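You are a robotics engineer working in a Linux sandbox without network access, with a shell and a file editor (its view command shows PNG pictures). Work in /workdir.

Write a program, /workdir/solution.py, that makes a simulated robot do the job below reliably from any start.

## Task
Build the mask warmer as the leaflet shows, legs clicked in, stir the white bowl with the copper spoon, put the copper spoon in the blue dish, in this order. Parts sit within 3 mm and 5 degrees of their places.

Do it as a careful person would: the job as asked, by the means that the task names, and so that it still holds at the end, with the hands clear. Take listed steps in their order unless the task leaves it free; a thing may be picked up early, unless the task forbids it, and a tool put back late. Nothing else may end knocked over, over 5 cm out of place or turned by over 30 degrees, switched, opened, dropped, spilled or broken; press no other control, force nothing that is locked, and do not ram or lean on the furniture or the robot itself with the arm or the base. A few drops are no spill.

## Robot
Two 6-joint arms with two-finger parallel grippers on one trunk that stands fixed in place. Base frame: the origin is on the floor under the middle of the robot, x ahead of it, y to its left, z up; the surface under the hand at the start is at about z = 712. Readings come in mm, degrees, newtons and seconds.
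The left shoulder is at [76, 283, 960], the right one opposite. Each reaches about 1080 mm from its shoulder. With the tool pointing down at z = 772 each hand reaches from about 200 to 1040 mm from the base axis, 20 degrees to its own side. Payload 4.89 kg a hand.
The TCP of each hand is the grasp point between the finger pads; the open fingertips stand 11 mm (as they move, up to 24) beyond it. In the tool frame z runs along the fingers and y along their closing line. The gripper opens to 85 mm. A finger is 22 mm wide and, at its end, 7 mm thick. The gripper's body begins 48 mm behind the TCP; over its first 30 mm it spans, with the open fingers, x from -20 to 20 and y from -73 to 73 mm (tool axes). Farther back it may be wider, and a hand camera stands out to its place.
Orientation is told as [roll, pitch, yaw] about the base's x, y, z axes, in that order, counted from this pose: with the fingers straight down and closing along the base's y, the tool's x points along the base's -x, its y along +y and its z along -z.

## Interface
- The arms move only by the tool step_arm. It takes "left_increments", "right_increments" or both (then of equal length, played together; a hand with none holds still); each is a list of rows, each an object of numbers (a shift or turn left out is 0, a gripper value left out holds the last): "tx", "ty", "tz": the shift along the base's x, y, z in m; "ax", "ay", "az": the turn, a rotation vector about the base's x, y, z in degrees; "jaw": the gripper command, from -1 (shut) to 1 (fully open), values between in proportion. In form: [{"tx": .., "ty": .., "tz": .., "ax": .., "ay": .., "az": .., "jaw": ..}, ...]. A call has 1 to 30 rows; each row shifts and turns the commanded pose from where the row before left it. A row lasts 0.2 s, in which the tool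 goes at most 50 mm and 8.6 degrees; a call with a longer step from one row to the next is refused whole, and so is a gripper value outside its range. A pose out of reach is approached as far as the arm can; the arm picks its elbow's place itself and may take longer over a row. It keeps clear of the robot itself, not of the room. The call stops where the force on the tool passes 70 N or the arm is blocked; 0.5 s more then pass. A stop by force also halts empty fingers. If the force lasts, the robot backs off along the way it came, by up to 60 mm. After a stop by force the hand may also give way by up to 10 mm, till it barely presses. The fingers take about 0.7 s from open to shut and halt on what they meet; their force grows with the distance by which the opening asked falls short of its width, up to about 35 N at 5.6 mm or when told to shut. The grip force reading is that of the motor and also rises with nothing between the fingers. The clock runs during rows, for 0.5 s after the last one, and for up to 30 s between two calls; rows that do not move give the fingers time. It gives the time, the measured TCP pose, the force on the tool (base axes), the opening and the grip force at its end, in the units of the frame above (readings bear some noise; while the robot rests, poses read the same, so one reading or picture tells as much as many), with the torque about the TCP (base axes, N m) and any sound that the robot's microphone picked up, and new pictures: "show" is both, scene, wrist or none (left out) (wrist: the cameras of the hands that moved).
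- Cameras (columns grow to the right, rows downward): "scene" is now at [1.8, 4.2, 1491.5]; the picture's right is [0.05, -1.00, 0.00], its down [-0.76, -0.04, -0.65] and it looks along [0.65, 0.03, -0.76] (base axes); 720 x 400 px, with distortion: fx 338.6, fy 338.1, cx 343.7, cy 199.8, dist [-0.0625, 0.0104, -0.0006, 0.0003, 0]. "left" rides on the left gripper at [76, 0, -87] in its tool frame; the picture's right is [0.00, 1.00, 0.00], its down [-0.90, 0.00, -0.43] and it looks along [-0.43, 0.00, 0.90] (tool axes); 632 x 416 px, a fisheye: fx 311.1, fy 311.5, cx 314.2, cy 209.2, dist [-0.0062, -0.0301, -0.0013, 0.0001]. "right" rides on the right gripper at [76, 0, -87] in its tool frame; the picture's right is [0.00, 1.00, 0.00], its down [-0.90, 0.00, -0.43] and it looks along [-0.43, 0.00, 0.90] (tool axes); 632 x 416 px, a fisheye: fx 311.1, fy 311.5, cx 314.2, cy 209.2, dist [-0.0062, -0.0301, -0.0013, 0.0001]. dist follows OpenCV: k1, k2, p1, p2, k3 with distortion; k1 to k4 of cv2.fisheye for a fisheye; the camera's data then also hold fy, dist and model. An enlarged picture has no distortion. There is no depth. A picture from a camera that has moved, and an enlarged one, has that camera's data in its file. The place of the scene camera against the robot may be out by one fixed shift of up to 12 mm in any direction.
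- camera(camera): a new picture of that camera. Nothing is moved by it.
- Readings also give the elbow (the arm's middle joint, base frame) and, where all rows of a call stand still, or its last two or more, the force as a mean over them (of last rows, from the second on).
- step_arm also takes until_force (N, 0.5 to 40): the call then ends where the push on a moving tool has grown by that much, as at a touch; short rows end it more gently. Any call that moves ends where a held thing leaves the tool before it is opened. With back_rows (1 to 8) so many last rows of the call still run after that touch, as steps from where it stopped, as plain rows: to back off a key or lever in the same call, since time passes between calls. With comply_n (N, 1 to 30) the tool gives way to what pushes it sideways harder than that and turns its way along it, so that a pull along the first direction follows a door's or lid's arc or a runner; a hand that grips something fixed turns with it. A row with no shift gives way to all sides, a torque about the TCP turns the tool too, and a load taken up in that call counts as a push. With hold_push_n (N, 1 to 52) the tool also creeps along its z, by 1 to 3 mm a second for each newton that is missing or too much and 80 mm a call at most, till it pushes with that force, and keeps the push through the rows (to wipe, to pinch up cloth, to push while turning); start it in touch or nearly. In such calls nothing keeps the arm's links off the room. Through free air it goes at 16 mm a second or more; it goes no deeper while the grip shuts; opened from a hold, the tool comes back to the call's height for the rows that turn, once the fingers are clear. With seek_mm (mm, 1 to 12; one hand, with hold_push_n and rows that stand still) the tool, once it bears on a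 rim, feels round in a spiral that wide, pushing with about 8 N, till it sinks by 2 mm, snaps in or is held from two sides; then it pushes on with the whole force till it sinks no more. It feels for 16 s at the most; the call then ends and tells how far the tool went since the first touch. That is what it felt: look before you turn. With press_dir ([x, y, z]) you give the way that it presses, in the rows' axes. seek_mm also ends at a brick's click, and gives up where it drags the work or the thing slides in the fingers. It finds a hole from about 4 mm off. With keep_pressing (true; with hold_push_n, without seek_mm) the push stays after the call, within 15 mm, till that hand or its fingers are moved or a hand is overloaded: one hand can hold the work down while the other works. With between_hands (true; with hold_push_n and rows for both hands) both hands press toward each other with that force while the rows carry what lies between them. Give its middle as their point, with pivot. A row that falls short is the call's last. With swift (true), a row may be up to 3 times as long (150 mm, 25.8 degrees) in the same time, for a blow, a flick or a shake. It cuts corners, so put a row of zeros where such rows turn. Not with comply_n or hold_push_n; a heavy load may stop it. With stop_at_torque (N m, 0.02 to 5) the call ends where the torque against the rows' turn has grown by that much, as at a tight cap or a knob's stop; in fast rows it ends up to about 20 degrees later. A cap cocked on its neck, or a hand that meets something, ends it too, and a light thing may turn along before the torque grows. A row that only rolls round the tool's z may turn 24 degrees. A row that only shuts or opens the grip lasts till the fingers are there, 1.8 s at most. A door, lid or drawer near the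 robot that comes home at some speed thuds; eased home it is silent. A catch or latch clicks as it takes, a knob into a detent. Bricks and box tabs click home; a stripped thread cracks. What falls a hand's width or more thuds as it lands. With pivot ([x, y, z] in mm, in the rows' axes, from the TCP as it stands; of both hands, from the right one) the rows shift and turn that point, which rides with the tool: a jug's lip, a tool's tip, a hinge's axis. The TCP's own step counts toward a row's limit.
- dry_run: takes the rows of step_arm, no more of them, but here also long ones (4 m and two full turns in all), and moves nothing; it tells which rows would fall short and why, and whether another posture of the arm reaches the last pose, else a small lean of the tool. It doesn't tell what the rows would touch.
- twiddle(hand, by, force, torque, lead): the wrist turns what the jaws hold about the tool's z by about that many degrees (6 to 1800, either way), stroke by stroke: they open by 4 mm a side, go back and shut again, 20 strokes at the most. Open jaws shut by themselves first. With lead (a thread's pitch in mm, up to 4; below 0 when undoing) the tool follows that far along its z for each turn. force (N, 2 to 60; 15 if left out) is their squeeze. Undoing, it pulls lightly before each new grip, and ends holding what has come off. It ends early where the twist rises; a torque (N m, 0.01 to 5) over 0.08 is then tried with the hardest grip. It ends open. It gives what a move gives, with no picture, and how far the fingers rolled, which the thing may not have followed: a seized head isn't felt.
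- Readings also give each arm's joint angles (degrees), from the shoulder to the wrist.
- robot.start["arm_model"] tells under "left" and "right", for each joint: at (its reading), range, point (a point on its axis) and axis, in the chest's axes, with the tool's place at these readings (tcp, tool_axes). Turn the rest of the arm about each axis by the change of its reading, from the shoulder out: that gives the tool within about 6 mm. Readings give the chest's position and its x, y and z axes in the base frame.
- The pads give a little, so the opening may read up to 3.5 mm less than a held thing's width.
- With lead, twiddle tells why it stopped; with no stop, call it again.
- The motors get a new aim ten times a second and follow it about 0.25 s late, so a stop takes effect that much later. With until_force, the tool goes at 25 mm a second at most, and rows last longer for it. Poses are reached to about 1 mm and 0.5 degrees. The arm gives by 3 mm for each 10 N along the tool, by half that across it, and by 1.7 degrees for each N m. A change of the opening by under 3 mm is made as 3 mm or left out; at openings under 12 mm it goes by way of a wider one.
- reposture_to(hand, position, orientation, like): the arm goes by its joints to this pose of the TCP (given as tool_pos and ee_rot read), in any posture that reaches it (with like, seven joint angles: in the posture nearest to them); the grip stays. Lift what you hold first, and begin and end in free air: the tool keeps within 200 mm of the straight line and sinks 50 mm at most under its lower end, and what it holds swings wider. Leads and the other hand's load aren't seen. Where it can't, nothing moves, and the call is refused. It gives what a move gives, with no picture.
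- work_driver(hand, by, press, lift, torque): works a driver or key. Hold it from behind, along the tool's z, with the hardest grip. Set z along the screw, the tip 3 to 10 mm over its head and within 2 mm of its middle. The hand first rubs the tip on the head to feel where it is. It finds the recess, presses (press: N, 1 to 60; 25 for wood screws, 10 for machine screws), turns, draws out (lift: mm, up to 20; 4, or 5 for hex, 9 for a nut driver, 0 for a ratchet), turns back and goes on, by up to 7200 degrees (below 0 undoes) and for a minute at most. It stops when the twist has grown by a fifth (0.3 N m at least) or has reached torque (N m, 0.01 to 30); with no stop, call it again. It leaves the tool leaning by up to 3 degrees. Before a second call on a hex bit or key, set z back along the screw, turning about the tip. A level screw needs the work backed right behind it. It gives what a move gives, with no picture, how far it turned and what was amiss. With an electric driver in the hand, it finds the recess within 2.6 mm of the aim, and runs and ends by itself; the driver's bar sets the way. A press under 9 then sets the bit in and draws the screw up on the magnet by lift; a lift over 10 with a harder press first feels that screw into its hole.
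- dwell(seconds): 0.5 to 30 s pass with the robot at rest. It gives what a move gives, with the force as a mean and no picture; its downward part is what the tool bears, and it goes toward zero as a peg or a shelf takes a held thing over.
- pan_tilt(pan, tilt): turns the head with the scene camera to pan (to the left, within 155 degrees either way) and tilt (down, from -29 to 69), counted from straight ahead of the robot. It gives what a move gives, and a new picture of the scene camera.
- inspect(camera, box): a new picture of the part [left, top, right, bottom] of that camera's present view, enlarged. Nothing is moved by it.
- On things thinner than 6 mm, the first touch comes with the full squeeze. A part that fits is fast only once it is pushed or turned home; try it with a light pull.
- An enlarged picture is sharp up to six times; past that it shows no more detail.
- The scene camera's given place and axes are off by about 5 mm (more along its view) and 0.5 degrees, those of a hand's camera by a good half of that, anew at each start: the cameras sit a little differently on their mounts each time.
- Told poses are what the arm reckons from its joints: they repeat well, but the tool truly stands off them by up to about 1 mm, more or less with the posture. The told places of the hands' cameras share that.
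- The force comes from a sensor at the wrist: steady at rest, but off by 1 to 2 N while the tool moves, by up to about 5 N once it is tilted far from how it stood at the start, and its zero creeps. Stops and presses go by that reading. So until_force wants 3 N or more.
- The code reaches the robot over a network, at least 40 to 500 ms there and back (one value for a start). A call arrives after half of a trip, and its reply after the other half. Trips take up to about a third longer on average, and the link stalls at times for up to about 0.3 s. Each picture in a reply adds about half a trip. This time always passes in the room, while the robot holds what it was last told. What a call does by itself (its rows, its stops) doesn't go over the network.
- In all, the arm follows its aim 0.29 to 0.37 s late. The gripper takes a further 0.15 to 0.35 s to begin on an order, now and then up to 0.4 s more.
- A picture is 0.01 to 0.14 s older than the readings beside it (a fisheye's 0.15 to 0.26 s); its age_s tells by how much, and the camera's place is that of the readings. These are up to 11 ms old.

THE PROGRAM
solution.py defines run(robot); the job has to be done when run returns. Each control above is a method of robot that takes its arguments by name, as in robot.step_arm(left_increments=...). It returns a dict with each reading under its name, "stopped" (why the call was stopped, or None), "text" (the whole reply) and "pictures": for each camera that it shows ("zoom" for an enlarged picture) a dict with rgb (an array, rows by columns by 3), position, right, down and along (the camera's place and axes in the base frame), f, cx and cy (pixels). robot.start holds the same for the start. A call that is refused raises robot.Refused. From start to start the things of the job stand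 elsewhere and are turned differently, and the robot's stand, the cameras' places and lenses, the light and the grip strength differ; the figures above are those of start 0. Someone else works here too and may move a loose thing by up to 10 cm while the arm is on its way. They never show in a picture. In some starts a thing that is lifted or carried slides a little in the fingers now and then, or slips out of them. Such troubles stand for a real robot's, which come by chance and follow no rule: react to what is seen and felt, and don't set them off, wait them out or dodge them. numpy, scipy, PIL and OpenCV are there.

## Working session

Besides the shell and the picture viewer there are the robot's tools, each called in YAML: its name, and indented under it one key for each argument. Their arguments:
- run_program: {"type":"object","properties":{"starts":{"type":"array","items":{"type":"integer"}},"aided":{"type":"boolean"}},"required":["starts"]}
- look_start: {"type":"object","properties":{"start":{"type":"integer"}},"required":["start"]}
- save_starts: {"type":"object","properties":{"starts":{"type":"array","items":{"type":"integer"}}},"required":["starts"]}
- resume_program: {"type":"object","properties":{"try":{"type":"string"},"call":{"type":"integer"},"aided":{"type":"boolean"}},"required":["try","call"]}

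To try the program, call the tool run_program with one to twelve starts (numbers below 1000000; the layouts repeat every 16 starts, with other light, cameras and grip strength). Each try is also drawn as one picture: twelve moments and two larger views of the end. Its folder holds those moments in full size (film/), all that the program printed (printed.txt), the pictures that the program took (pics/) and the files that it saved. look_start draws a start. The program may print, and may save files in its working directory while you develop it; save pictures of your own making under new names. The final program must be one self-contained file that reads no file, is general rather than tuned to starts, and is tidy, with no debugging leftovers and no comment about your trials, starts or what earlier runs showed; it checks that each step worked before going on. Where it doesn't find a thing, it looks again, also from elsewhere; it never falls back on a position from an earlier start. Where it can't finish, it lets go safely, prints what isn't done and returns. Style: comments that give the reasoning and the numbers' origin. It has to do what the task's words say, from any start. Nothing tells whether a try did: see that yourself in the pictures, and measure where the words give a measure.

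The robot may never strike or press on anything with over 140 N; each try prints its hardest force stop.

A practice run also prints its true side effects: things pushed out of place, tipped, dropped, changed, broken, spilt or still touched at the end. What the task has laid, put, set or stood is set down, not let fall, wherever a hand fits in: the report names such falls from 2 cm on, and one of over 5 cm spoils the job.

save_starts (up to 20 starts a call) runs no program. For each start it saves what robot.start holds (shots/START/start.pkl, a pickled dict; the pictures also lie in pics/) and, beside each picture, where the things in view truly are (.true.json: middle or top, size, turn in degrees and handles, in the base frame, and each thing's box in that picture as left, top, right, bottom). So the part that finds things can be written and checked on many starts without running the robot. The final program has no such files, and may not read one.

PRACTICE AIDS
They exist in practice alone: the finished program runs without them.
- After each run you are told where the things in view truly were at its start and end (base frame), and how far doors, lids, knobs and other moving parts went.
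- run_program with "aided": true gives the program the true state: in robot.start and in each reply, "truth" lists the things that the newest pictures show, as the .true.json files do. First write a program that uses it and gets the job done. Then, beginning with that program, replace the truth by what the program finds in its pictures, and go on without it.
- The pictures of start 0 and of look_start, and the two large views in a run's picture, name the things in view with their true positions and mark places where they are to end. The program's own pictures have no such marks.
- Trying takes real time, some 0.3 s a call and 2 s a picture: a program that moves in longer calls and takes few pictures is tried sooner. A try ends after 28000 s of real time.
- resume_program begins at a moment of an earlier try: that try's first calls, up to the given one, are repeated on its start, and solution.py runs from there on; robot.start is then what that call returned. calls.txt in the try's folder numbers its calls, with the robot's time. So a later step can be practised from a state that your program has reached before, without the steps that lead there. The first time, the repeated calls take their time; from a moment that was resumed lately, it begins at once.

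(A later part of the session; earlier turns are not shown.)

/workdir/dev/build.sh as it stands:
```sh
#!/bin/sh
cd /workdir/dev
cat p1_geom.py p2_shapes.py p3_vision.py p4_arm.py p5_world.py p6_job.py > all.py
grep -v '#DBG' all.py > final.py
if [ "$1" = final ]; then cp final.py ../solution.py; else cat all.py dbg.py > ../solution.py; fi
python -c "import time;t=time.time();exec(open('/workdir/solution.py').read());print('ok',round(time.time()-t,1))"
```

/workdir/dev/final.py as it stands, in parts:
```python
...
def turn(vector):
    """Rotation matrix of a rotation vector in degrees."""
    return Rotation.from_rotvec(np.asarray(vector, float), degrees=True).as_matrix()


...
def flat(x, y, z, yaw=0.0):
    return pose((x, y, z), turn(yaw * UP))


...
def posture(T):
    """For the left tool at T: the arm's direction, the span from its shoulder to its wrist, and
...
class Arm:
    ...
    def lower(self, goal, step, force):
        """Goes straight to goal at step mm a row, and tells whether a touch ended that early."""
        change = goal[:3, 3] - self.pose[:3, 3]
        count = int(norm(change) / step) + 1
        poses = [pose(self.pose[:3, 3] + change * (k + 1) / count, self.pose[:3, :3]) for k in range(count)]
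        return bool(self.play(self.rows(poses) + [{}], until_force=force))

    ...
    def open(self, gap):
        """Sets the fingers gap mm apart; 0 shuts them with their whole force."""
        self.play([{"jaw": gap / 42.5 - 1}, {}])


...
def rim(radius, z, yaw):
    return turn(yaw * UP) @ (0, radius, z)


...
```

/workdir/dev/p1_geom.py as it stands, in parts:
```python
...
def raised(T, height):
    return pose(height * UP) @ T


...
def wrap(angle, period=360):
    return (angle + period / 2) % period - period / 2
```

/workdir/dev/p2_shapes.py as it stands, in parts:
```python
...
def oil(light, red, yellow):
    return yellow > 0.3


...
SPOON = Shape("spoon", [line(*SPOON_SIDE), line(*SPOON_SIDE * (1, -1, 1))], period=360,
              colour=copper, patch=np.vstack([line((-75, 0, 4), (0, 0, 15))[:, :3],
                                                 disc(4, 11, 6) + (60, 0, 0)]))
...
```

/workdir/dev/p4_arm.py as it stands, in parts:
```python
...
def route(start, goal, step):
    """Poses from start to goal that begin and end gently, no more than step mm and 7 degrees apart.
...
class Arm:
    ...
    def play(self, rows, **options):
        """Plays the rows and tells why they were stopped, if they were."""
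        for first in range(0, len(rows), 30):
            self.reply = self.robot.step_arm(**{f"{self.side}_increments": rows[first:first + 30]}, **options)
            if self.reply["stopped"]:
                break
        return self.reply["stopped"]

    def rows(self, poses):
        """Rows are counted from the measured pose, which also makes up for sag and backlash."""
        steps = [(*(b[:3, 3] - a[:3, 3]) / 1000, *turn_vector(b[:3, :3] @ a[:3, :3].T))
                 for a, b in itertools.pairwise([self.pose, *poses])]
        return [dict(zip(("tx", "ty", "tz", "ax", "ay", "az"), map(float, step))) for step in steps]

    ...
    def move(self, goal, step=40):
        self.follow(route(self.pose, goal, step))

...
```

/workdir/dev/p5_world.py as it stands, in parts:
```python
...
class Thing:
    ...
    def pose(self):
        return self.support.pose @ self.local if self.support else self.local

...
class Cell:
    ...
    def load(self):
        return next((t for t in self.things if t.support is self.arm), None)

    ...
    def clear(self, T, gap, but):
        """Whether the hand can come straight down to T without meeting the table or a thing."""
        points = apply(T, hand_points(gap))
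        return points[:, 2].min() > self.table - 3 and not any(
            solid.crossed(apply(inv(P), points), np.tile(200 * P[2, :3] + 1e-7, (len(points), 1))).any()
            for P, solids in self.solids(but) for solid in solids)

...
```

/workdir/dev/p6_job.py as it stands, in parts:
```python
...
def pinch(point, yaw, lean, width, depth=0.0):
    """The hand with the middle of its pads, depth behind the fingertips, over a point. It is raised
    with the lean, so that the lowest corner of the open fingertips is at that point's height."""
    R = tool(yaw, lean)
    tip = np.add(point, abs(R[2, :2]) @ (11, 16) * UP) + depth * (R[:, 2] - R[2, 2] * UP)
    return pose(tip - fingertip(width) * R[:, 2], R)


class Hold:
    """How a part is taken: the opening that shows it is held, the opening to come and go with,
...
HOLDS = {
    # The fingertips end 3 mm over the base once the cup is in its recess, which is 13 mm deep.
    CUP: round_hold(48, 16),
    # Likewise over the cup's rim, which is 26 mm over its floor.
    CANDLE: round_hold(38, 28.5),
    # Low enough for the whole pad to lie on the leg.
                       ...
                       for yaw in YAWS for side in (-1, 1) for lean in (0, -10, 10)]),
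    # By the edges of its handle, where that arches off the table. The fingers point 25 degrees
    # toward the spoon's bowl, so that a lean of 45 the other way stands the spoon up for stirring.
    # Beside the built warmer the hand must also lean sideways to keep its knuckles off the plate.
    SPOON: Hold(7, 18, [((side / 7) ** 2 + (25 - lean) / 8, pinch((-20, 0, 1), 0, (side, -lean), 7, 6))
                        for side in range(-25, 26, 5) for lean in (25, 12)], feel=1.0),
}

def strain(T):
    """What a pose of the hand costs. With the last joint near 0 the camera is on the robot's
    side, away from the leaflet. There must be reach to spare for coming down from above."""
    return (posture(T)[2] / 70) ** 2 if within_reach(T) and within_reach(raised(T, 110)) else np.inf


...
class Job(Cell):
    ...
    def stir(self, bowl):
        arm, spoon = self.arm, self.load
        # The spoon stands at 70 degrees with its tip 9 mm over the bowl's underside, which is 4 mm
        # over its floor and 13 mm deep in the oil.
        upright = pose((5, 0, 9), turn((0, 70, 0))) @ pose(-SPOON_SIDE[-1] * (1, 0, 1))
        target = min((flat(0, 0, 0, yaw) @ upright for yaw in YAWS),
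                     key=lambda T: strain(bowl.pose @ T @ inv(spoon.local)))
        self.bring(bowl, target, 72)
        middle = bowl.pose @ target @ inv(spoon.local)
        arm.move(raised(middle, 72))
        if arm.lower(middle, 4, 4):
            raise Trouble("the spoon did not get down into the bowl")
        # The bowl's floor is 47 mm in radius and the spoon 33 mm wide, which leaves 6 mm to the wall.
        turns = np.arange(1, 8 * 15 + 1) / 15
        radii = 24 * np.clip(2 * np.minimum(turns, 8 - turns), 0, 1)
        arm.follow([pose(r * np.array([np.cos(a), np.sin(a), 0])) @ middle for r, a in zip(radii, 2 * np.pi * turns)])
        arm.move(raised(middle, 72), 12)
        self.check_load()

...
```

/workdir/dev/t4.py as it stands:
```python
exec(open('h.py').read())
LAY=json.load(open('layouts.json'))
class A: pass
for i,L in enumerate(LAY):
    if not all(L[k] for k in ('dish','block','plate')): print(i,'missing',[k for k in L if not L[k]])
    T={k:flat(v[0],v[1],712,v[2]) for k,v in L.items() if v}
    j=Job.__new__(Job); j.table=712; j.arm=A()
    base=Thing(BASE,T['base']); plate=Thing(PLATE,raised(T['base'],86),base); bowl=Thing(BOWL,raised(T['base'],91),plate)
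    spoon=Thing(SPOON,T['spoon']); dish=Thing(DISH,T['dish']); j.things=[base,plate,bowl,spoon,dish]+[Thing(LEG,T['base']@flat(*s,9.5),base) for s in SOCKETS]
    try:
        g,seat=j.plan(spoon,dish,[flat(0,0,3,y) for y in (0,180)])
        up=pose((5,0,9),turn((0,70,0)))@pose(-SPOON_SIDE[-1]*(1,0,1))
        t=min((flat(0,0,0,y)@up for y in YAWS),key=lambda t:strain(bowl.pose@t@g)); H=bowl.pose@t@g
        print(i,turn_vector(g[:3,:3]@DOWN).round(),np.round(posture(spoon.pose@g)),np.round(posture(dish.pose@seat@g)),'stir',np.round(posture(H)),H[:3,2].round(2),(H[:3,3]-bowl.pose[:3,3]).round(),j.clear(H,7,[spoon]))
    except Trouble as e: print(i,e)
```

```bash
cd /workdir/dev; python - <<'EOF'
s=open('p6_job.py').read()
s=s.replace('''[((side / 7) ** 2 + (25 - lean) / 8, pinch((-20, 0, 1), 0, (side, -lean), 7, 6))
                        for side in range(-25, 26, 5) for lean in (25, 12)], feel=1.0),''','''[((side / 7) ** 2 + (25 - lean) / 8, pinch((-20, 0, 1), yaw, (side, way * lean), 7, 6))
                        for yaw, way in ((0, -1), (180, 1)) for side in range(-25, 26, 5) for lean in (25, 12, 0)],
                feel=1.0),''')
open('p6_job.py','w').write(s)
EOF
cat >> t4.py <<'EOF'
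    if i==13:
        for c,g in HOLDS[SPOON].grips[15:18]+HOLDS[SPOON].grips[48:51]: print('   ',np.round(posture(spoon.pose@g)),[np.round(posture(dish.pose@flat(0,0,3,y)@g)) for y in (0,180)],j.clear(spoon.pose@g,18,[spoon]))
EOF
python t4.py; python - <<'EOF'
import pickle
d=pickle.load(open('/workdir/shots/0/start.pkl','rb')); 
for j in d['arm_model']['left']['joints'] if 'joints' in d['arm_model']['left'] else d['arm_model']['left'].items(): print(j)
EOF
```

```text
0 [  0. -25.   0.] [-28. 566.  89.] [-46. 587.   6.] stir [-11. 751.  64.] [-0.35 -0.61 -0.71] [ -8. -14. 124.] True
1 [  0. -25.   0.] [-19. 569.  62.] [-41. 553.   0.] stir [ -8. 725.  80.] [-0.18 -0.68 -0.71] [ -4. -15. 124.] True
2 [-19.   0. 179.] [-35. 569. -57.] [-55. 749.  15.] stir [-32. 549.   1.] [ 0.73 -0.42 -0.53] [ 13.  -8. 120.] True
3 [  0. -25.   0.] [-27. 588.  62.] [-47. 604.  12.] stir [-12. 745.  86.] [-0.18 -0.68 -0.71] [ -4. -15. 124.] True
4 [-39.   0. 176.] [ -1. 522.  59.] [-44. 770.   2.] stir [-21. 548.   5.] [ 0.68 -0.18 -0.71] [ 15.  -4. 124.] True
5 [-25. -25.   0.] [-30. 381.  69.] [-46. 489.  11.] stir [-17. 753.   7.] [-0.71 -0.23 -0.66] [-10.  10. 125.] True
6 [  0. -25.   0.] [-33. 486.  72.] [-58. 517.  13.] stir [-16. 715.  52.] [-0.5  -0.5  -0.71] [-11. -11. 124.] True
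7 [-10. -12.   0.] [-21. 481.  78.] [-48. 466.  15.] stir [ -9. 703.  45.] [-0.47 -0.71 -0.52] [-11.  -7. 121.] True
8 [  0. -25.   0.] [-25. 484.  64.] [-44. 618.  -7.] stir [-11. 751.  64.] [-0.35 -0.61 -0.71] [ -8. -14. 124.] True
9 [-39.   0. 176.] [-38. 513. -76.] [-55. 733.  15.] stir [-31. 520.   1.] [ 0.61 -0.35 -0.71] [ 14.  -8. 124.] True
10 [  0. -25.   0.] [-40. 573.  80.] [-57. 618.  14.] stir [-22. 741.  79.] [-0.35 -0.61 -0.71] [ -8. -14. 124.] True
11 [-19.   0. 179.] [-23. 576.  59.] [-45. 726.   2.] stir [-24. 577.   5.] [ 0.82 -0.22 -0.53] [ 15.  -4. 120.] True
12 [-39.   0. 176.] [  4. 547.  64.] [-41. 713.  -5.] stir [-17. 559.   2.] [ 0.68 -0.18 -0.71] [ 15.  -4. 124.] True
13 [  0.   0. 180.] [-17. 617.  13.] [-49. 741.  -3.] stir [-25. 607.  -2.] [ 0.81 -0.47 -0.34] [ 14.  -8. 116.] True
    [ -16.  730. -169.] [array([-49., 600.,  -3.]), array([-50., 861., 178.])] False
    [ -16.  670. -168.] [array([-49., 648.,  -3.]), array([-49., 798., 177.])] True
    [ -17.  617. -167.] [array([-49., 700.,  -3.]), array([-49., 741., 177.])] True
    [-16. 730.  11.] [array([-49., 600., 177.]), array([-50., 861.,  -2.])] False
    [-16. 670.  12.] [array([-49., 648., 177.]), array([-49., 798.,  -3.])] True
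    [-17. 617.  13.] [array([-49., 700., 177.]), array([-49., 741.,  -3.])] True
14 [  0. -25.   0.] [-28. 603.  73.] [-45. 598.   3.] stir [-12. 745.  86.] [-0.18 -0.68 -0.71] [ -4. -15. 124.] True
15 [-39.   0. 176.] [ -8. 552.  53.] [-50. 753.  -4.] stir [-22. 529.  -6.] [ 0.61 -0.35 -0.71] [ 14.  -8. 124.] True
('at', [-6.85, 0.52, 0.0, 93.79, 94.33, 89.92, -6.83])
('range', [[-170.0, 170.0], [-95.0, 112.0], [0.0, 0.0], [2.0, 164.0], [-66.0, 273.0], [-170.0, 170.0], [-175.0, 175.0]])
('point', [[60.0, 420.0, 0.0], [76.5, 283.0, 0.0], [76.5, 283.0, 0.0], [64.7, 413.5, 425.0], [452.8, 460.1, 395.5], [467.9, 334.0, 395.5], [567.3, 345.8, 295.5]])
('axis', [[0.0, 0.0, -1.0], [-0.1192, 0.9929, 0.0], [0.0, 0.0, 0.0], [-0.1192, 0.9929, 0.0], [0.1192, -0.9929, 0.0], [0.9929, 0.1192, 0.0002], [-0.0003, 0.0013, 1.0]])
('slides', [False, False, False, False, False, False, False])
('tcp', [567.3, 345.6, 153.4])
('tool_axes', [[-1.0, -0.0003, -0.0003], [-0.0003, 1.0, -0.0013], [0.0003, -0.0013, -1.0]])
```

```bash
cd /workdir/dev; python - <<'EOF'
s=open('p6_job.py').read()
a=s.index("    # By the edges of its handle"); b=s.index("def strain")
s=s[:a]+'''    # By the edges of its handle, where that arches off the table. Fingers that point toward the
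    # spoon's bowl leave less to turn for stirring, and the camera is best on that side, where it
    # sees the tip. Beside the built warmer the hand leans sideways to keep its knuckles off the plate.
    SPOON: Hold(7, 18, [(cost + (side / 7) ** 2 + (24 - lean) / 12, pinch((-20, 0, 1), yaw, (side, way * lean), 7, 6))
                        for cost, yaw, way in ((0, 180, 1), (8, 0, -1))
                        for side in range(-25, 26, 5) for lean in (24, 12, 0)], feel=1.0),
}


'''+s[b:]
s=s.replace('''        # The spoon stands at 70 degrees with its tip 9 mm over the bowl's underside, which is 4 mm
        # over its floor and 13 mm deep in the oil.
        upright = pose((5, 0, 9), turn((0, 70, 0)))''','''        # The spoon stands at 62 degrees with its tip 9 mm over the bowl's underside, which is 4 mm
        # over its floor and 13 mm deep in the oil. The tip is 9 mm off the middle, as the handle
        # slants the other way.
        upright = pose((9, 0, 9), turn((0, 62, 0)))''')
open('p6_job.py','w').write(s)
EOF
sed -i 's/pose((5,0,9),turn((0,70,0)))/pose((9,0,9),turn((0,62,0)))/; /if i==13/,$d' t4.py; python t4.py; ./build.sh
```

```text
0 [-19.   0. 179.] [-23. 558. -96.] [-44. 779.   5.] stir [-23. 597.   5.] [ 0.74 -0.2  -0.64] [ 26.  -7. 116.] True
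1 [-19.   0. 179.] [ -15.  583. -121.] [-41. 750.   0.] stir [-19. 608.   3.] [ 0.74 -0.2  -0.64] [ 26.  -7. 116.] True
2 [-19.   0. 179.] [-35. 569. -57.] [-55. 749.  15.] stir [-32. 570.   1.] [ 0.66 -0.38 -0.64] [ 23. -13. 116.] True
3 [  0.   0. 180.] [ -19.  623. -124.] [-45. 735.  11.] stir [-21. 626.  -4.] [ 0.76 -0.44 -0.47] [ 23. -13. 112.] True
4 [-37.   0. 176.] [ -1. 520.  59.] [-44. 765.   2.] stir [-21. 576.   5.] [ 0.59 -0.16 -0.79] [ 27.  -7. 120.] True
5 [-19.  39. 175.] [ -23.  374. -113.] [-60. 753.  22.] stir [-32. 479.  -6.] [ 0.78 -0.19 -0.59] [ 11. -21. 118.] True
6 [-37.   0. 176.] [ -32.  487. -108.] [-53. 756.   9.] stir [-27. 552.  -3.] [ 0.53 -0.31 -0.79] [ 24. -14. 120.] True
7 [-19.  16. 178.] [ -21.  481. -102.] [-52. 644.  19.] stir [-26. 535.  -1.] [ 0.74 -0.23 -0.63] [ 20. -15. 117.] True
8 [  0.   0. 180.] [ -16.  513. -123.] [-46. 760.  -6.] stir [-24. 586.   4.] [ 0.85 -0.23 -0.47] [ 25.  -7. 112.] True
9 [-37.   0. 176.] [-38. 512. -77.] [-55. 728.  15.] stir [-31. 549.   1.] [ 0.53 -0.31 -0.79] [ 24. -14. 120.] True
10 [  0.   0. 180.] [ -31.  578. -108.] [-54. 747.  13.] stir [-33. 609.   2.] [ 0.76 -0.44 -0.47] [ 23. -13. 112.] True
11 [-37.  -8. 176.] [-18. 575.  53.] [-44. 780.  -0.] stir [-21. 618.   4.] [ 0.57 -0.24 -0.79] [ 26.  -5. 120.] True
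12 [-37.   0. 176.] [  3. 546.  65.] [-41. 708.  -5.] stir [-17. 588.   2.] [ 0.59 -0.16 -0.79] [ 27.  -7. 120.] True
13 [  0.   0. 180.] [-17. 617.  13.] [-49. 741.  -3.] stir [-25. 617.  -2.] [ 0.76 -0.44 -0.47] [ 23. -13. 112.] True
14 [  0.   0. 180.] [ -20.  620. -114.] [-44. 736.   3.] stir [-21. 626.  -4.] [ 0.76 -0.44 -0.47] [ 23. -13. 112.] True
15 [-37.   0. 176.] [ -8. 550.  54.] [-50. 748.  -4.] stir [-22. 559.  -6.] [ 0.53 -0.31 -0.79] [ 24. -14. 120.] True
ok 0.3
```

run_program:
  starts: [0]

```text
start 0: the program ran to its end; ended at 324 s after 180 calls; force stops 0; side effects: none; picture: runs/018_start0/film.png
truly, at the start (base frame, mm): red candle cup middle [580.0, -33.0, 727.0], turned 127.0 degrees; beeswax candle middle [462.0, -5.0, 732.0], turned 83.0 degrees; warming plate middle [963.0, 151.0, 721.0], turned 45.0 degrees; white bowl middle [645.0, -150.0, 744.0], turned -42.0 degrees; brass leg middle [901.0, 318.0, 765.0], turned -69.0 degrees; brass leg middle [854.0, 300.0, 765.0], turned -69.0 degrees; brass leg middle [808.0, 282.0, 765.0], turned -69.0 degrees; brass leg middle [761.0, 264.0, 765.0], turned -69.0 degrees; copper spoon middle [648.0, 102.0, 720.0], turned 61.0 degrees; blue dish top [537.0, -240.0, 715.0], turned -39.0 degrees; blue dish middle [537.0, -240.0, 719.0], turned -39.0 degrees; flat oil bottle middle [512.0, -389.0, 721.0], turned -55.0 degrees; leaflet middle [995.0, -173.0, 845.0], turned -120.0 degrees; warmer base middle [768.0, -4.0, 722.0], turned -135.0 degrees; wrapped shea bar middle [446.0, -333.0, 722.0], turned -127.0 degrees; second window handle middle [803.0, -652.0, 1077.0], turned to 0.0 degrees (shut 0.0, open 90.0)
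truly, at the end (base frame, mm): red candle cup middle [767.0, -5.0, 734.0], turned 140.0 degrees; beeswax candle middle [767.0, -4.0, 743.0], turned 88.0 degrees; warming plate middle [961.0, 149.0, 721.0], turned 47.0 degrees; white bowl middle [645.0, -150.0, 744.0], turned -42.0 degrees; brass leg middle [694.0, -4.0, 766.0], turned -105.0 degrees; brass leg middle [768.0, 69.0, 766.0], turned -91.0 degrees; brass leg middle [768.0, -78.0, 766.0], turned -105.0 degrees; brass leg middle [841.0, -4.0, 766.0], turned -75.0 degrees; copper spoon middle [648.0, 102.0, 720.0], turned 61.0 degrees; blue dish top [537.0, -240.0, 715.0], turned -39.0 degrees; warmer base middle [768.0, -4.0, 722.0], turned -135.0 degrees; leg block middle [831.0, 291.0, 722.0], turned -159.0 degrees; leaflet middle [995.0, -173.0, 845.0], turned -120.0 degrees; purple nozzle middle [1065.0, 378.0, 736.0], turned -45.0 degrees; dropper stand middle [1181.0, 353.0, 752.0], turned -135.0 degrees; pink gift box left side middle [339.0, -604.0, 713.0], turned to 0.0 degrees (shut 90.0, open 0.0)
truly, parts that move: second window handle turns from 0 (shut) to 90 (open) degrees: 0 at the start, 0 to 0 on the way, 0 at the end; pink gift box left side turns from 90 (shut) to 0 (open) degrees: 0 at the start, 0 to 0 on the way, 0 at the end; pink gift box left back ear turns from 90 (shut) to 0 (open) degrees: 0 at the start, 0 to 0 on the way, 0 at the end; pink gift box inner wall turns from 90 (shut) to 0 (open) degrees: 0 at the start, 0 to 0 on the way, 0 at the end
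cpu 16 troubles 1 | <run_path>.Trouble: stopped in row 9 (left hand): the held thing left the tool; the commanded pose is now the measured one
```

```bash
cd /workdir/runs/018_start0; grep -A12 "plan ('plate" log.txt | cut -c1-300;  grep -A8 "plan ('plate" ../017_start0/log.txt | cut -c1-300; tail -4 calls.txt
```

```text
[308s c170] plan ('plate', 'pick', array([-11., 778., -19.]), 'lean', 10, 'place', array([-25., 679.,  -5.]))
[313s c173] #48 confirm plate ok (963.4,150.9,712.2 y45.3 t0.0) d=[-0.5  1.2  0. ] r=[0.  0.  0.1] ag=0.94/398 col=1.00
[316s c175] lower (False, array([-0.3,  0.3,  0.2]), [0.6, 1.0, -0.4], '')
[319s c176] lower (True, array([-0.3,  0.1,  2.8]), [0.6, 0.2, 0.0], '')
[320s c178] #49 confirm plate ok (963.6,150.8,712.2 y45.2 t0.0) d=[ 0.2 -0.1  0. ] r=[ 0.  0. -0.] ag=0.93/320 col=1.00
[322s c179]     [932.1, 104.6, 743.6] w 4.4 g 32.7 F [0.3, 0.0, 0.5] []
[324s c180]     [931.7, 104.6, 773.8] w 0.0 g 26.1 F [0.7, 0.5, -0.9] ['stopped in row 9 (left hand): the held thing left the tool; the commanded pose is now the measured one']
[324s c180] TROUBLE stopped in row 9 (left hand): the held thing left the tool; the commanded pose is now the measured one
Traceback (most recent call last):
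  File "solution.py", line 1105, in run
    try: _run(_Robot(robot))
         ~~~~^^^^^^^^^^^^^^^
  File "solution.py", line 1043, in run
[309s c169] plan ('plate', 'pick', array([-11., 777., -19.]), 'lean', 10, 'place', array([-25., 679.,  -5.]))
[314s c172] #48 confirm plate ok (963.0,150.6,712.2 y45.2 t0.0) d=[-0.3  0.2  0. ] r=[ 0.   0.  -0.1] ag=0.93/396 col=1.00
[318s c174] lower (False, array([-0.2, -0.1, -0.4]), [-0.1, 0.3, 0.0], '')
[320s c175] lower (True, array([-0.1, -0.2,  2.5]), [-0.3, -0.3, 0.8], '')
[321s c177] #49 confirm plate ok (963.0,150.5,712.2 y45.2 t0.0) d=[-0.  -0.1  0. ] r=[ 0.  0. -0.] ag=0.92/327 col=1.00
[323s c178]     [931.7, 104.0, 743.4] w 4.4 g 32.2 F [0.4, -0.2, 0.3] []
[325s c180] #50 check_load plate ok (961.6,149.5,735.9 y46.4 t5.9) d=[ 0.2  0.  -0. ] r=[-0.1 -0.3  0.1] ag=0.90/301 col=1.00
   in hand plate [ 1.6 -1.4  5.3] [ 5.3 -1.1 -2.1] w 4.8
[331s c182] #51 confirm base ok (767.5,-5.3,712.2 y44.9 t0.0) d=[-0.5 -0.4  0. ] r=[ 0.   0.  -0.1] ag=1.00/110 col=0.86
177 320.1 s step_arm
178 320.1 s camera
179 321.9 s step_arm
180 323.9 s step_arm
```

```bash
cd /workdir/dev; cat > e.py <<'EOF'
def run(robot):
    np.set_printoptions(suppress=True,precision=1)
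    a=Arm(robot,'left'); H=a.pose.copy(); z0=H[2,3]-1.2
    def tr(r):
        r=robot.camera(camera='left')
        return [t for t in r['truth'] if 'plate' in str(t.get('name'))]
    def show(tag):
        r=a.reply; print(tag,r['left_tool_pos'],'w',r['left_grip_width'],'g',r['left_grip_force'],'F',r['left_ft_force'],'T',r['left_torque'],r['stopped'])
    for c in (1.2,0,-0.7,1.2,2.2):
        a.move(pose((*H[:2,3],z0+c),H[:3,:3])); a.open(0); show(f'c={c} shut')
        a.play(a.rows(route(a.pose,raised(a.pose,30),6))+[{},{},{}]); show('   up')
        print('     ',str(tr(a.reply))[:90])
        a.play([{}]*25); show('   5s'); print('     ',str(tr(a.reply))[:90])
        a.play(a.rows(route(a.pose,pose((*H[:2,3],z0+c+1),H[:3,:3]),6))+[{}]); a.open(24)
EOF
cat p1_geom.py p4_arm.py e.py > ../solution.py
```

```text
(no output)
```

resume_program:
  try: "018_start0"
  call: 178
  aided: true

```text
start 0: the program ran to its end; ended at 401 s after 40 calls; force stops 0; side effects: none; picture: runs/019_start0/film.png
truly, at the start (base frame, mm): red candle cup middle [580.0, -33.0, 727.0], turned 127.0 degrees; beeswax candle middle [462.0, -5.0, 732.0], turned 83.0 degrees; warming plate middle [963.0, 151.0, 721.0], turned 45.0 degrees; white bowl middle [645.0, -150.0, 744.0], turned -42.0 degrees; brass leg middle [901.0, 318.0, 765.0], turned -69.0 degrees; brass leg middle [854.0, 300.0, 765.0], turned -69.0 degrees; brass leg middle [808.0, 282.0, 765.0], turned -69.0 degrees; brass leg middle [761.0, 264.0, 765.0], turned -69.0 degrees; copper spoon middle [648.0, 102.0, 720.0], turned 61.0 degrees; blue dish top [537.0, -240.0, 715.0], turned -39.0 degrees; blue dish middle [537.0, -240.0, 719.0], turned -39.0 degrees; flat oil bottle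 middle [512.0, -389.0, 721.0], turned -55.0 degrees; leaflet middle [995.0, -173.0, 845.0], turned -120.0 degrees; warmer base middle [768.0, -4.0, 722.0], turned -135.0 degrees; wrapped shea bar middle [446.0, -333.0, 722.0], turned -127.0 degrees; second window handle middle [803.0, -652.0, 1077.0], turned to 0.0 degrees (shut 0.0, open 90.0)
truly, at the end (base frame, mm): red candle cup middle [767.0, -5.0, 734.0], turned 140.0 degrees; beeswax candle middle [767.0, -4.0, 743.0], turned 88.0 degrees; warming plate middle [962.0, 151.0, 721.0], turned 49.0 degrees; white bowl middle [645.0, -150.0, 744.0], turned -42.0 degrees; brass leg middle [694.0, -4.0, 766.0], turned -105.0 degrees; brass leg middle [768.0, 69.0, 766.0], turned -91.0 degrees; brass leg middle [768.0, -78.0, 766.0], turned -105.0 degrees; brass leg middle [841.0, -4.0, 766.0], turned -75.0 degrees; copper spoon middle [648.0, 102.0, 720.0], turned 61.0 degrees; blue dish top [537.0, -240.0, 715.0], turned -39.0 degrees; warmer base middle [768.0, -4.0, 722.0], turned -135.0 degrees; leg block middle [831.0, 291.0, 722.0], turned -159.0 degrees; leaflet middle [995.0, -173.0, 845.0], turned -120.0 degrees; white spray top middle [1143.0, 314.0, 776.0], turned -45.0 degrees; purple nozzle middle [1065.0, 378.0, 736.0], turned -45.0 degrees; dropper stand middle [1181.0, 353.0, 752.0], turned -135.0 degrees
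truly, parts that move: second window handle turns from 0 (shut) to 90 (open) degrees: 0 at the start, 0 to 0 on the way, 0 at the end; pink gift box left side turns from 90 (shut) to 0 (open) degrees: 0 at the start, 0 to 0 on the way, 0 at the end; pink gift box left back ear turns from 90 (shut) to 0 (open) degrees: 0 at the start, 0 to 0 on the way, 0 at the end; pink gift box inner wall turns from 90 (shut) to 0 (open) degrees: 0 at the start, 0 to 0 on the way, 0 at the end
1.2 shut [932.2, 104.7, 743.5] w 4.4 g 33.0 F [0.7, 0.2, -0.3] T [-0.03, 0.2, -0.08] None
   up [932.0, 104.8, 773.6] w 0.0 g 25.7 F [-0.4, -0.2, -1.5] T [0.0, -0.09, 0.01] stopped in row 9 (left hand): the held thing left the tool; the commanded pose is now the measured one
      [{'name': 'warming plate', 'centre': [961.0, 150.0, 721.0], 'size': [140.0, 140.0, 18.0], 
   5s [932.0, 104.9, 773.8] w 0.0 g 25.8 F [-0.6, -0.3, -1.0] T [0.02, -0.09, 0.02] None
      [{'name': 'warming plate', 'centre': [961.0, 150.0, 721.0], 'size': [140.0, 140.0, 18.0], 
c=0 shut [931.3, 103.6, 742.7] w 6.0 g 4.9 F [-3.9, 0.5, 17.1] T [0.07, 0.19, 0.01] None
   up [930.8, 103.7, 751.6] w 3.6 g 31.8 F [1.3, -0.5, -2.8] T [0.02, 0.2, -0.05] stopped in row 6 (left hand): the held thing left the tool; the commanded pose is now the measured one
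      [{'name': 'warming plate', 'centre': [961.0, 150.0, 723.0], 'size': [140.0, 140.0, 18.0], 
   5s [930.6, 103.9, 750.8] w 3.6 g 31.1 F [0.6, -0.4, -2.5] T [0.05, 0.13, 0.05] None
      [{'name': 'warming plate', 'centre': [961.0, 150.0, 723.0], 'size': [140.0, 140.0, 18.0], 
c=-0.7 shut [931.9, 105.7, 742.7] w 4.0 g 32.1 F [-1.5, -0.1, 6.8] T [-0.13, 0.1, -0.1] None
   up [931.2, 105.5, 767.9] w 4.0 g 31.6 F [0.4, 0.1, -4.8] T [-0.19, 0.11, 0.0] None
      [{'name': 'warming plate', 'centre': [961.0, 152.0, 747.0], 'size': [140.0, 140.0, 18.0], 
   5s [931.1, 105.5, 767.8] w 4.0 g 31.8 F [0.2, -0.2, -4.6] T [-0.13, 0.1, 0.01] None
      [{'name': 'warming plate', 'centre': [961.0, 152.0, 747.0], 'size': [140.0, 140.0, 18.0], 
c=1.2 shut [931.2, 104.3, 743.6] w 4.4 g 32.6 F [-0.4, 0.6, -1.2] T [-0.36, 0.1, -0.02] None
   up [931.8, 104.8, 773.0] w 4.4 g 32.2 F [0.1, 0.1, -4.7] T [-0.18, 0.07, -0.01] None
      [{'name': 'warming plate', 'centre': [962.0, 151.0, 751.0], 'size': [140.0, 140.0, 18.0], 
   5s [931.8, 104.7, 773.0] w 4.4 g 31.9 F [0.4, 0.2, -4.7] T [-0.21, 0.12, -0.02] None
      [{'name': 'warming plate', 'centre': [962.0, 151.0, 751.0], 'size': [140.0, 140.0, 18.0], 
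c=2.2 shut [932.5, 104.8, 744.4] w 4.0 g 31.6 F [0.7, 0.1, -1.1] T [-0.15, 0.09, 0.06] None
   up [931.8, 104.5, 773.5] w 4.0 g 31.4 F [0.0, -0.1, -4.3] T [-0.15, 0.07, -0.01] None
      [{'name': 'warming plate', 'centre': [962.0, 151.0, 750.0], 'size': [140.0, 140.0, 18.0], 
   5s [931.8, 104.5, 773.5] w 4.0 g 31.4 F [0.0, 0.0, -4.8] T [-0.17, 0.06, -0.01] None
      [{'name': 'warming plate', 'centre': [962.0, 151.0, 750.0], 'size': [140.0, 140.0, 18.0],
```

```bash
cd /workdir/dev; cat > e.py <<'EOF'
def run(robot):
    np.set_printoptions(suppress=True,precision=1)
    a=Arm(robot,'left'); H=a.pose.copy()
    def tr():
        t=[t for t in robot.camera(camera='left')['truth'] if 'plate' in str(t.get('name'))][0]
        return np.array(t['centre']),t.get('turn',t.get('turn_deg',t.get('yaw')))
    def mv(T,step=20): a.play(a.rows(route(a.pose,T,step))+[{},{}])
    print([t for t in robot.camera(camera='left')['truth'] if 'plate' in str(t.get('name'))])
    # drag it nearer
    a.open(0); mv(pose((-45,0,1))@a.pose,6); a.open(24); mv(raised(a.pose,25))
    for lean in (10,0):
      for al in range(-30,31,5):
        c,_=tr(); yaw=-45+al+15
        G=pose((*c[:2],712.2))@pinch(rim(-55.7,6.2,yaw),yaw,(0,-lean if lean==0 else LS*lean),4.5)
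        mv(raised(G,22)); a.lower(raised(G,3),5,7); a.lower(raised(G,-4),1.5,3.5); z=a.pose[2,3]; mv(raised(pose((*G[:2,3],z),G[:3,:3]),1.2))
        a.open(0); w=a.gap; z1=a.pose[2,3]; T0=np.array(a.reply['left_torque']); c1,t1=tr()
        st=a.play(a.rows(route(a.pose,raised(a.pose,30),6))+[{},{},{}]); c2,t2=tr()
        print(lean,al,'dz',round(z-G[2,3],1),'w',w,a.gap,'moved',c1-c,'sag',round(a.pose[2,3]-z1-(c2[2]-721),1),c2[:2]-c1[:2],t2,'LEFT' if st else '')
        mv(pose((*a.pose[:2,3],z1+1),a.pose[:3,:3]),6); a.open(24); mv(raised(a.pose,22))
LS=1
EOF
cat > t5.py <<'EOF'
exec(open('h.py').read())
for ls in (1,-1): print(posture(pose((918,151,712.2))@pinch(rim(-55.7,6.2,-30),-30,(0,ls*10),4.5)))
EOF
python t5.py
```

```text
(np.float64(-13.115983428370495), np.float64(827.003835254572), np.float64(-16.64179521176335))
(np.float64(-11.27319325610732), np.float64(733.7833217763367), np.float64(-18.461724461669643))
```

```bash
cd /workdir/dev; sed -i 's/^LS=1/LS=-1/' e.py; (cat p1_geom.py p2_shapes.py p4_arm.py; sed -n '/^def pinch/,/^class Hold/p' p6_job.py | head -n -1; sed -n '/^def rim/,/^HOLDS/p' p6_job.py | head -n -1; cat e.py) > ../solution.py; python -c "exec(open('/workdir/solution.py').read())"
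```

```text
(no output)
```

resume_program:
  try: "018_start0"
  call: 178
  aided: true

```text
start 0: the program ran to its end; ended at 769 s after 317 calls; force stops 0; side effects: none; picture: runs/020_start0/film.png
truly, at the start (base frame, mm): red candle cup middle [580.0, -33.0, 727.0], turned 127.0 degrees; beeswax candle middle [462.0, -5.0, 732.0], turned 83.0 degrees; warming plate middle [963.0, 151.0, 721.0], turned 45.0 degrees; white bowl middle [645.0, -150.0, 744.0], turned -42.0 degrees; brass leg middle [901.0, 318.0, 765.0], turned -69.0 degrees; brass leg middle [854.0, 300.0, 765.0], turned -69.0 degrees; brass leg middle [808.0, 282.0, 765.0], turned -69.0 degrees; brass leg middle [761.0, 264.0, 765.0], turned -69.0 degrees; copper spoon middle [648.0, 102.0, 720.0], turned 61.0 degrees; blue dish top [537.0, -240.0, 715.0], turned -39.0 degrees; blue dish middle [537.0, -240.0, 719.0], turned -39.0 degrees; flat oil bottle middle [512.0, -389.0, 721.0], turned -55.0 degrees; leaflet middle [995.0, -173.0, 845.0], turned -120.0 degrees; warmer base middle [768.0, -4.0, 722.0], turned -135.0 degrees; wrapped shea bar middle [446.0, -333.0, 722.0], turned -127.0 degrees; second window handle middle [803.0, -652.0, 1077.0], turned to 0.0 degrees (shut 0.0, open 90.0)
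truly, at the end (base frame, mm): red candle cup middle [767.0, -5.0, 734.0], turned 140.0 degrees; beeswax candle middle [767.0, -4.0, 743.0], turned 88.0 degrees; warming plate middle [911.0, 156.0, 721.0], turned 60.0 degrees; white bowl middle [645.0, -150.0, 744.0], turned -42.0 degrees; brass leg middle [694.0, -4.0, 766.0], turned -105.0 degrees; brass leg middle [768.0, 69.0, 766.0], turned -91.0 degrees; brass leg middle [768.0, -78.0, 766.0], turned -105.0 degrees; brass leg middle [841.0, -4.0, 766.0], turned -75.0 degrees; copper spoon middle [648.0, 102.0, 720.0], turned 61.0 degrees; blue dish top [537.0, -240.0, 715.0], turned -39.0 degrees; warmer base middle [768.0, -4.0, 722.0], turned -135.0 degrees; leg block middle [831.0, 291.0, 722.0], turned -159.0 degrees; leaflet middle [995.0, -173.0, 845.0], turned -120.0 degrees; white spray top middle [1143.0, 314.0, 776.0], turned -45.0 degrees; purple nozzle middle [1065.0, 378.0, 736.0], turned -45.0 degrees; dropper stand middle [1181.0, 353.0, 752.0], turned -135.0 degrees
truly, parts that move: second window handle turns from 0 (shut) to 90 (open) degrees: 0 at the start, 0 to 0 on the way, 0 at the end
[{'name': 'warming plate', 'centre': [963.0, 151.0, 721.0], 'size': [140.0, 140.0, 18.0], 'yaw': 45.0, 'tilt': 0, 'foot_top_z': [712.0, 730.0]}]
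10 -30 dz -1.3 w 5.2 5.2 moved [-1.  1.  0.] sag 0.7 [0. 0.] 47.0 
10 -25 dz -1.5 w 4.4 4.0 moved [-1.  1.  0.] sag -0.4 [0. 0.] 48.0 
10 -20 dz -1.5 w 4.4 4.8 moved [0. 1. 0.] sag 6.3 [-2.  0.] 50.0 
10 -15 dz -1.5 w 5.2 5.2 moved [0. 1. 0.] sag 2.8 [-1.  0.] 51.0 
10 -10 dz -1.5 w 5.6 5.6 moved [0. 0. 0.] sag 1.3 [-1.  0.] 52.0 
10 -5 dz -1.5 w 5.6 5.6 moved [-1.  0.  0.] sag 0.3 [0. 0.] 53.0 
10 0 dz -1.5 w 5.2 5.2 moved [-1.  1.  0.] sag 0.2 [ 0. -1.] 54.0 
10 5 dz -1.6 w 4.0 4.0 moved [-1.  0.  0.] sag -0.2 [0. 0.] 55.0 
10 10 dz -1.3 w 4.8 4.8 moved [-1.  0.  0.] sag 4.8 [-1.  0.] 56.0 
10 15 dz -1.4 w 5.6 5.6 moved [-1.  0.  0.] sag 1.1 [1. 0.] 56.0 
10 20 dz -1.2 w 5.6 5.6 moved [0. 1. 0.] sag 0.7 [-1.  0.] 57.0 
10 25 dz -1.6 w 5.2 5.2 moved [-1.  0.  0.] sag 0.5 [0. 0.] 58.0 
10 30 dz -1.6 w 4.4 4.4 moved [-1.  0.  0.] sag -0.5 [1. 0.] 58.0 
0 -30 dz -1.6 w 4.8 5.2 moved [-1.  0.  0.] sag 0.3 [0. 1.] 59.0 
0 -25 dz -1.3 w 5.6 5.6 moved [0. 0. 0.] sag 1.4 [0. 0.] 59.0 
0 -20 dz -1.5 w 5.6 5.6 moved [0. 0. 0.] sag 0.5 [ 0. -1.] 60.0 
0 -15 dz -1.6 w 4.4 4.4 moved [0. 0. 0.] sag 0.7 [0. 0.] 59.0 
0 -10 dz -1.3 w 4.4 4.4 moved [0. 0. 0.] sag 1.1 [0. 0.] 59.0 
0 -5 dz -1.6 w 5.2 5.2 moved [ 0. -1.  0.] sag 1.4 [0. 1.] 59.0 
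0 0 dz -1.7 w 5.6 5.6 moved [0. 0. 0.] sag 0.6 [0. 0.] 59.0 
0 5 dz -1.5 w 5.2 5.2 moved [0. 0. 0.] sag 1.0 [0. 0.] 60.0 
0 10 dz -1.5 w 3.6 3.6 moved [1. 0. 0.] sag 1.6 [-1.  0.] 59.0 
0 15 dz -1.6 w 4.8 4.8 moved [0. 0. 0.] sag 1.0 [-1.  0.] 59.0 
0 20 dz -1.5 w 5.6 5.6 moved [0. 0. 0.] sag 0.9 [0. 0.] 59.0 
0 25 dz -1.4 w 5.6 5.6 moved [0. 0. 0.] sag 0.8 [0. 0.] 60.0 
0 30 dz -1.4 w 4.8 4.8 moved [-1.  0.  0.] sag 0.7 [ 1. -1.] 60.0
```

```bash
cd /workdir/dev; cat > t5.py <<'EOF'
exec(open('h.py').read())
LAY=json.load(open('layouts.json'))
for i,L in enumerate(LAY):
    T=flat(*L['plate'][:2],712,L['plate'][2]); out=[]
    for lean in (0,5,10,15,20,25):
        c=[(posture(raised(G,110))[1],posture(G)[1],posture(G)[2]) for yaw in np.arange(0,360,22.5) if abs(wrap(yaw,90))<30 for side in (-1,1) for s in (-1,1) for G in [T@pinch(rim(side*55.7,5,yaw),yaw,(0,s*lean),4.5)] if abs(posture(G)[2])<100]
        out.append(tuple(int(v) for v in min(c)))
    print(i,L['plate'],out[:5])
EOF
python t5.py
python - <<'EOF'
s=open('/workdir/dev/e.py').read()
s=s.replace("for lean in (10,0):","for lean in (10,20):").replace("range(-30,31,5)","np.arange(-12,12.1,3)").replace("c,_=tr(); yaw=-45+al+15","c,py=tr(); yaw=py-90+15+al")
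s=s.replace("t.get('turn',t.get('turn_deg',t.get('yaw')))","t['yaw']").replace("; mv(raised(pose((*G[:2,3],z),G[:3,:3]),1.2))","").replace("print(lean,al,","print(lean,(al+15)%22.5,'Fz',fz,").replace("w=a.gap;","w=a.gap; fz=a.reply['left_ft_force'][2];")
s=s.replace("    print([t for t in robot.camera(camera='left')['truth'] if 'plate' in str(t.get('name'))])\n","")
open('/workdir/dev/e.py','w').write(s)
EOF
(cat p1_geom.py p2_shapes.py p4_arm.py; sed -n '/^def pinch/,/^class Hold/p' p6_job.py | head -n -1; sed -n '/^def rim/,/^HOLDS/p' p6_job.py | head -n -1; cat e.py) > ../solution.py
```

```text
0 [963.0, 151.0, 45.0] [(787, 776, 75), (782, 772, 52), (769, 759, -59), (752, 745, 29), (734, 729, -35)]
1 [999.0, 140.0, 133.0] [(825, 815, 73), (820, 810, 50), (807, 798, -61), (790, 783, 27), (772, 766, -37)]
2 [898.0, 80.0, 164.0] [(750, 738, -92), (745, 734, 64), (733, 722, -71), (716, 709, 17), (697, 692, 17)]
3 [967.0, 117.0, 62.0] [(802, 791, 71), (797, 787, 48), (784, 775, 49), (767, 760, -39), (748, 742, -39)]
4 [920.0, 146.0, -4.0] [(748, 737, 71), (744, 732, -86), (730, 719, -63), (713, 705, 25), (695, 690, 25)]
5 [808.0, 85.0, -137.0] [(665, 652, 79), (660, 647, 56), (647, 636, 33), (630, 621, 33), (612, 606, -30)]
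6 [803.0, 92.0, -146.0] [(658, 645, 69), (653, 641, 46), (640, 628, -65), (622, 614, 23), (603, 596, -41)]
7 [874.0, 86.0, 122.0] [(727, 715, 66), (721, 709, -66), (707, 697, 44), (690, 681, -44), (671, 664, -44)]
8 [997.0, 149.0, 74.0] [(820, 810, -98), (815, 805, 59), (806, 797, 60), (790, 783, -28), (769, 764, -28)]
9 [820.0, 42.0, -73.0] [(698, 686, -77), (689, 677, 55), (676, 665, -55), (659, 651, 32), (641, 635, -31)]
10 [829.0, 1.0, 165.0] [(722, 710, 71), (717, 705, -86), (703, 692, -63), (686, 678, 25), (668, 662, 25)]
11 [1019.0, 162.0, -64.0] [(841, 831, -78), (833, 823, 54), (820, 811, -56), (803, 797, 31), (786, 781, -32)]
12 [965.0, 187.0, -45.0] [(780, 769, 72), (775, 764, 49), (762, 752, -61), (745, 738, 26), (726, 720, -38)]
13 [957.0, 68.0, -103.0] [(809, 798, -89), (804, 794, -66), (792, 782, -68), (775, 768, 20), (756, 751, 20)]
14 [994.0, 86.0, 140.0] [(837, 826, -95), (832, 822, 61), (819, 810, 38), (802, 794, -50), (786, 779, -51)]
15 [902.0, 134.0, -153.0] [(739, 727, 57), (729, 718, 58), (716, 707, 35), (699, 691, -53), (683, 677, -28)]
```

resume_program:
  try: "018_start0"
  call: 178
  aided: true

```text
start 0: the program ran to its end; ended at 607 s after 202 calls; force stops 0; side effects: none; picture: runs/021_start0/film.png
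truly, at the start (base frame, mm): red candle cup middle [580.0, -33.0, 727.0], turned 127.0 degrees; beeswax candle middle [462.0, -5.0, 732.0], turned 83.0 degrees; warming plate middle [963.0, 151.0, 721.0], turned 45.0 degrees; white bowl middle [645.0, -150.0, 744.0], turned -42.0 degrees; brass leg middle [901.0, 318.0, 765.0], turned -69.0 degrees; brass leg middle [854.0, 300.0, 765.0], turned -69.0 degrees; brass leg middle [808.0, 282.0, 765.0], turned -69.0 degrees; brass leg middle [761.0, 264.0, 765.0], turned -69.0 degrees; copper spoon middle [648.0, 102.0, 720.0], turned 61.0 degrees; blue dish top [537.0, -240.0, 715.0], turned -39.0 degrees; blue dish middle [537.0, -240.0, 719.0], turned -39.0 degrees; flat oil bottle middle [512.0, -389.0, 721.0], turned -55.0 degrees; leaflet middle [995.0, -173.0, 845.0], turned -120.0 degrees; warmer base middle [768.0, -4.0, 722.0], turned -135.0 degrees; wrapped shea bar middle [446.0, -333.0, 722.0], turned -127.0 degrees; second window handle middle [803.0, -652.0, 1077.0], turned to 0.0 degrees (shut 0.0, open 90.0)
truly, at the end (base frame, mm): red candle cup middle [767.0, -5.0, 734.0], turned 140.0 degrees; beeswax candle middle [767.0, -4.0, 743.0], turned 88.0 degrees; warming plate middle [898.0, 153.0, 721.0], turned 71.0 degrees; white bowl middle [645.0, -150.0, 744.0], turned -42.0 degrees; brass leg middle [694.0, -4.0, 766.0], turned -105.0 degrees; brass leg middle [768.0, 69.0, 766.0], turned -91.0 degrees; brass leg middle [768.0, -78.0, 766.0], turned -105.0 degrees; brass leg middle [841.0, -4.0, 766.0], turned -75.0 degrees; copper spoon middle [648.0, 102.0, 720.0], turned 61.0 degrees; blue dish top [537.0, -240.0, 715.0], turned -39.0 degrees; warmer base middle [768.0, -4.0, 722.0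], turned -135.0 degrees; leg block middle [831.0, 291.0, 722.0], turned -159.0 degrees; leaflet middle [995.0, -173.0, 845.0], turned -120.0 degrees; purple nozzle middle [1065.0, 378.0, 736.0], turned -45.0 degrees; white spray top middle [1143.0, 314.0, 776.0], turned -45.0 degrees; dropper stand middle [1181.0, 353.0, 752.0], turned -135.0 degrees
truly, parts that move: second window handle turns from 0 (shut) to 90 (open) degrees: 0 at the start, 0 to 0 on the way, 0 at the end
10 3.0 Fz 1.1 dz -1.5 w 5.6 5.6 moved [-1.  1.  0.] sag 0.0 [0. 0.] 47.0 
10 6.0 Fz 0.5 dz -1.4 w 5.6 5.6 moved [-1.  0.  0.] sag 0.0 [0. 1.] 49.0 
10 9.0 Fz 1.4 dz -1.7 w 4.4 4.4 moved [-1.  0.  0.] sag -0.5 [0. 0.] 49.0 
10 12.0 Fz 0.0 dz -1.5 w 3.6 3.6 moved [-1.  0.  0.] sag 1.0 [0. 0.] 50.0 
10 15.0 Fz 0.2 dz -1.7 w 4.8 4.8 moved [0. 0. 0.] sag 3.3 [-1.  0.] 50.0 
10 18.0 Fz 1.0 dz -1.6 w 5.2 5.2 moved [-1.  0.  0.] sag 1.1 [ 0. -1.] 50.0 
10 21.0 Fz -0.9 dz -1.3 w 5.6 0.0 moved [0. 0. 0.] sag 29.2 [-2. -1.] 51.0 LEFT
10 1.5 Fz -0.3 dz -1.7 w 5.6 5.6 moved [-1.  0.  0.] sag 0.8 [0. 0.] 51.0 
10 4.5 Fz 2.0 dz -1.5 w 5.6 5.6 moved [-1. -1.  0.] sag 0.0 [0. 0.] 52.0 
20 3.0 Fz -0.1 dz -1.3 w 5.6 5.6 moved [-1.  1.  0.] sag -0.7 [0. 0.] 54.0 
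20 6.0 Fz 0.9 dz -1.6 w 5.6 5.6 moved [-2.  1.  0.] sag 0.2 [0. 0.] 56.0 
20 9.0 Fz 0.9 dz -1.4 w 4.8 4.8 moved [-2.  1.  0.] sag -0.7 [1. 0.] 58.0 
20 12.0 Fz 0.3 dz -1.5 w 4.4 4.4 moved [-3.  0.  0.] sag -0.5 [1. 1.] 60.0 
20 15.0 Fz 1.6 dz -1.6 w 4.0 4.0 moved [-1.  1.  0.] sag 4.6 [ 0. -1.] 62.0 
20 18.0 Fz -0.3 dz -1.6 w 5.2 5.2 moved [-1.  0.  0.] sag 2.5 [-1.  0.] 64.0 
20 21.0 Fz 0.4 dz -1.6 w 5.2 5.6 moved [-2.  0.  0.] sag 0.6 [0. 0.] 67.0 
20 1.5 Fz 5.9 dz -1.6 w 5.6 5.6 moved [-2.  0.  0.] sag 0.0 [1. 0.] 69.0 
20 4.5 Fz 0.1 dz -1.6 w 5.6 5.6 moved [-2. -1.  0.] sag 0.0 [1. 0.] 71.0
```

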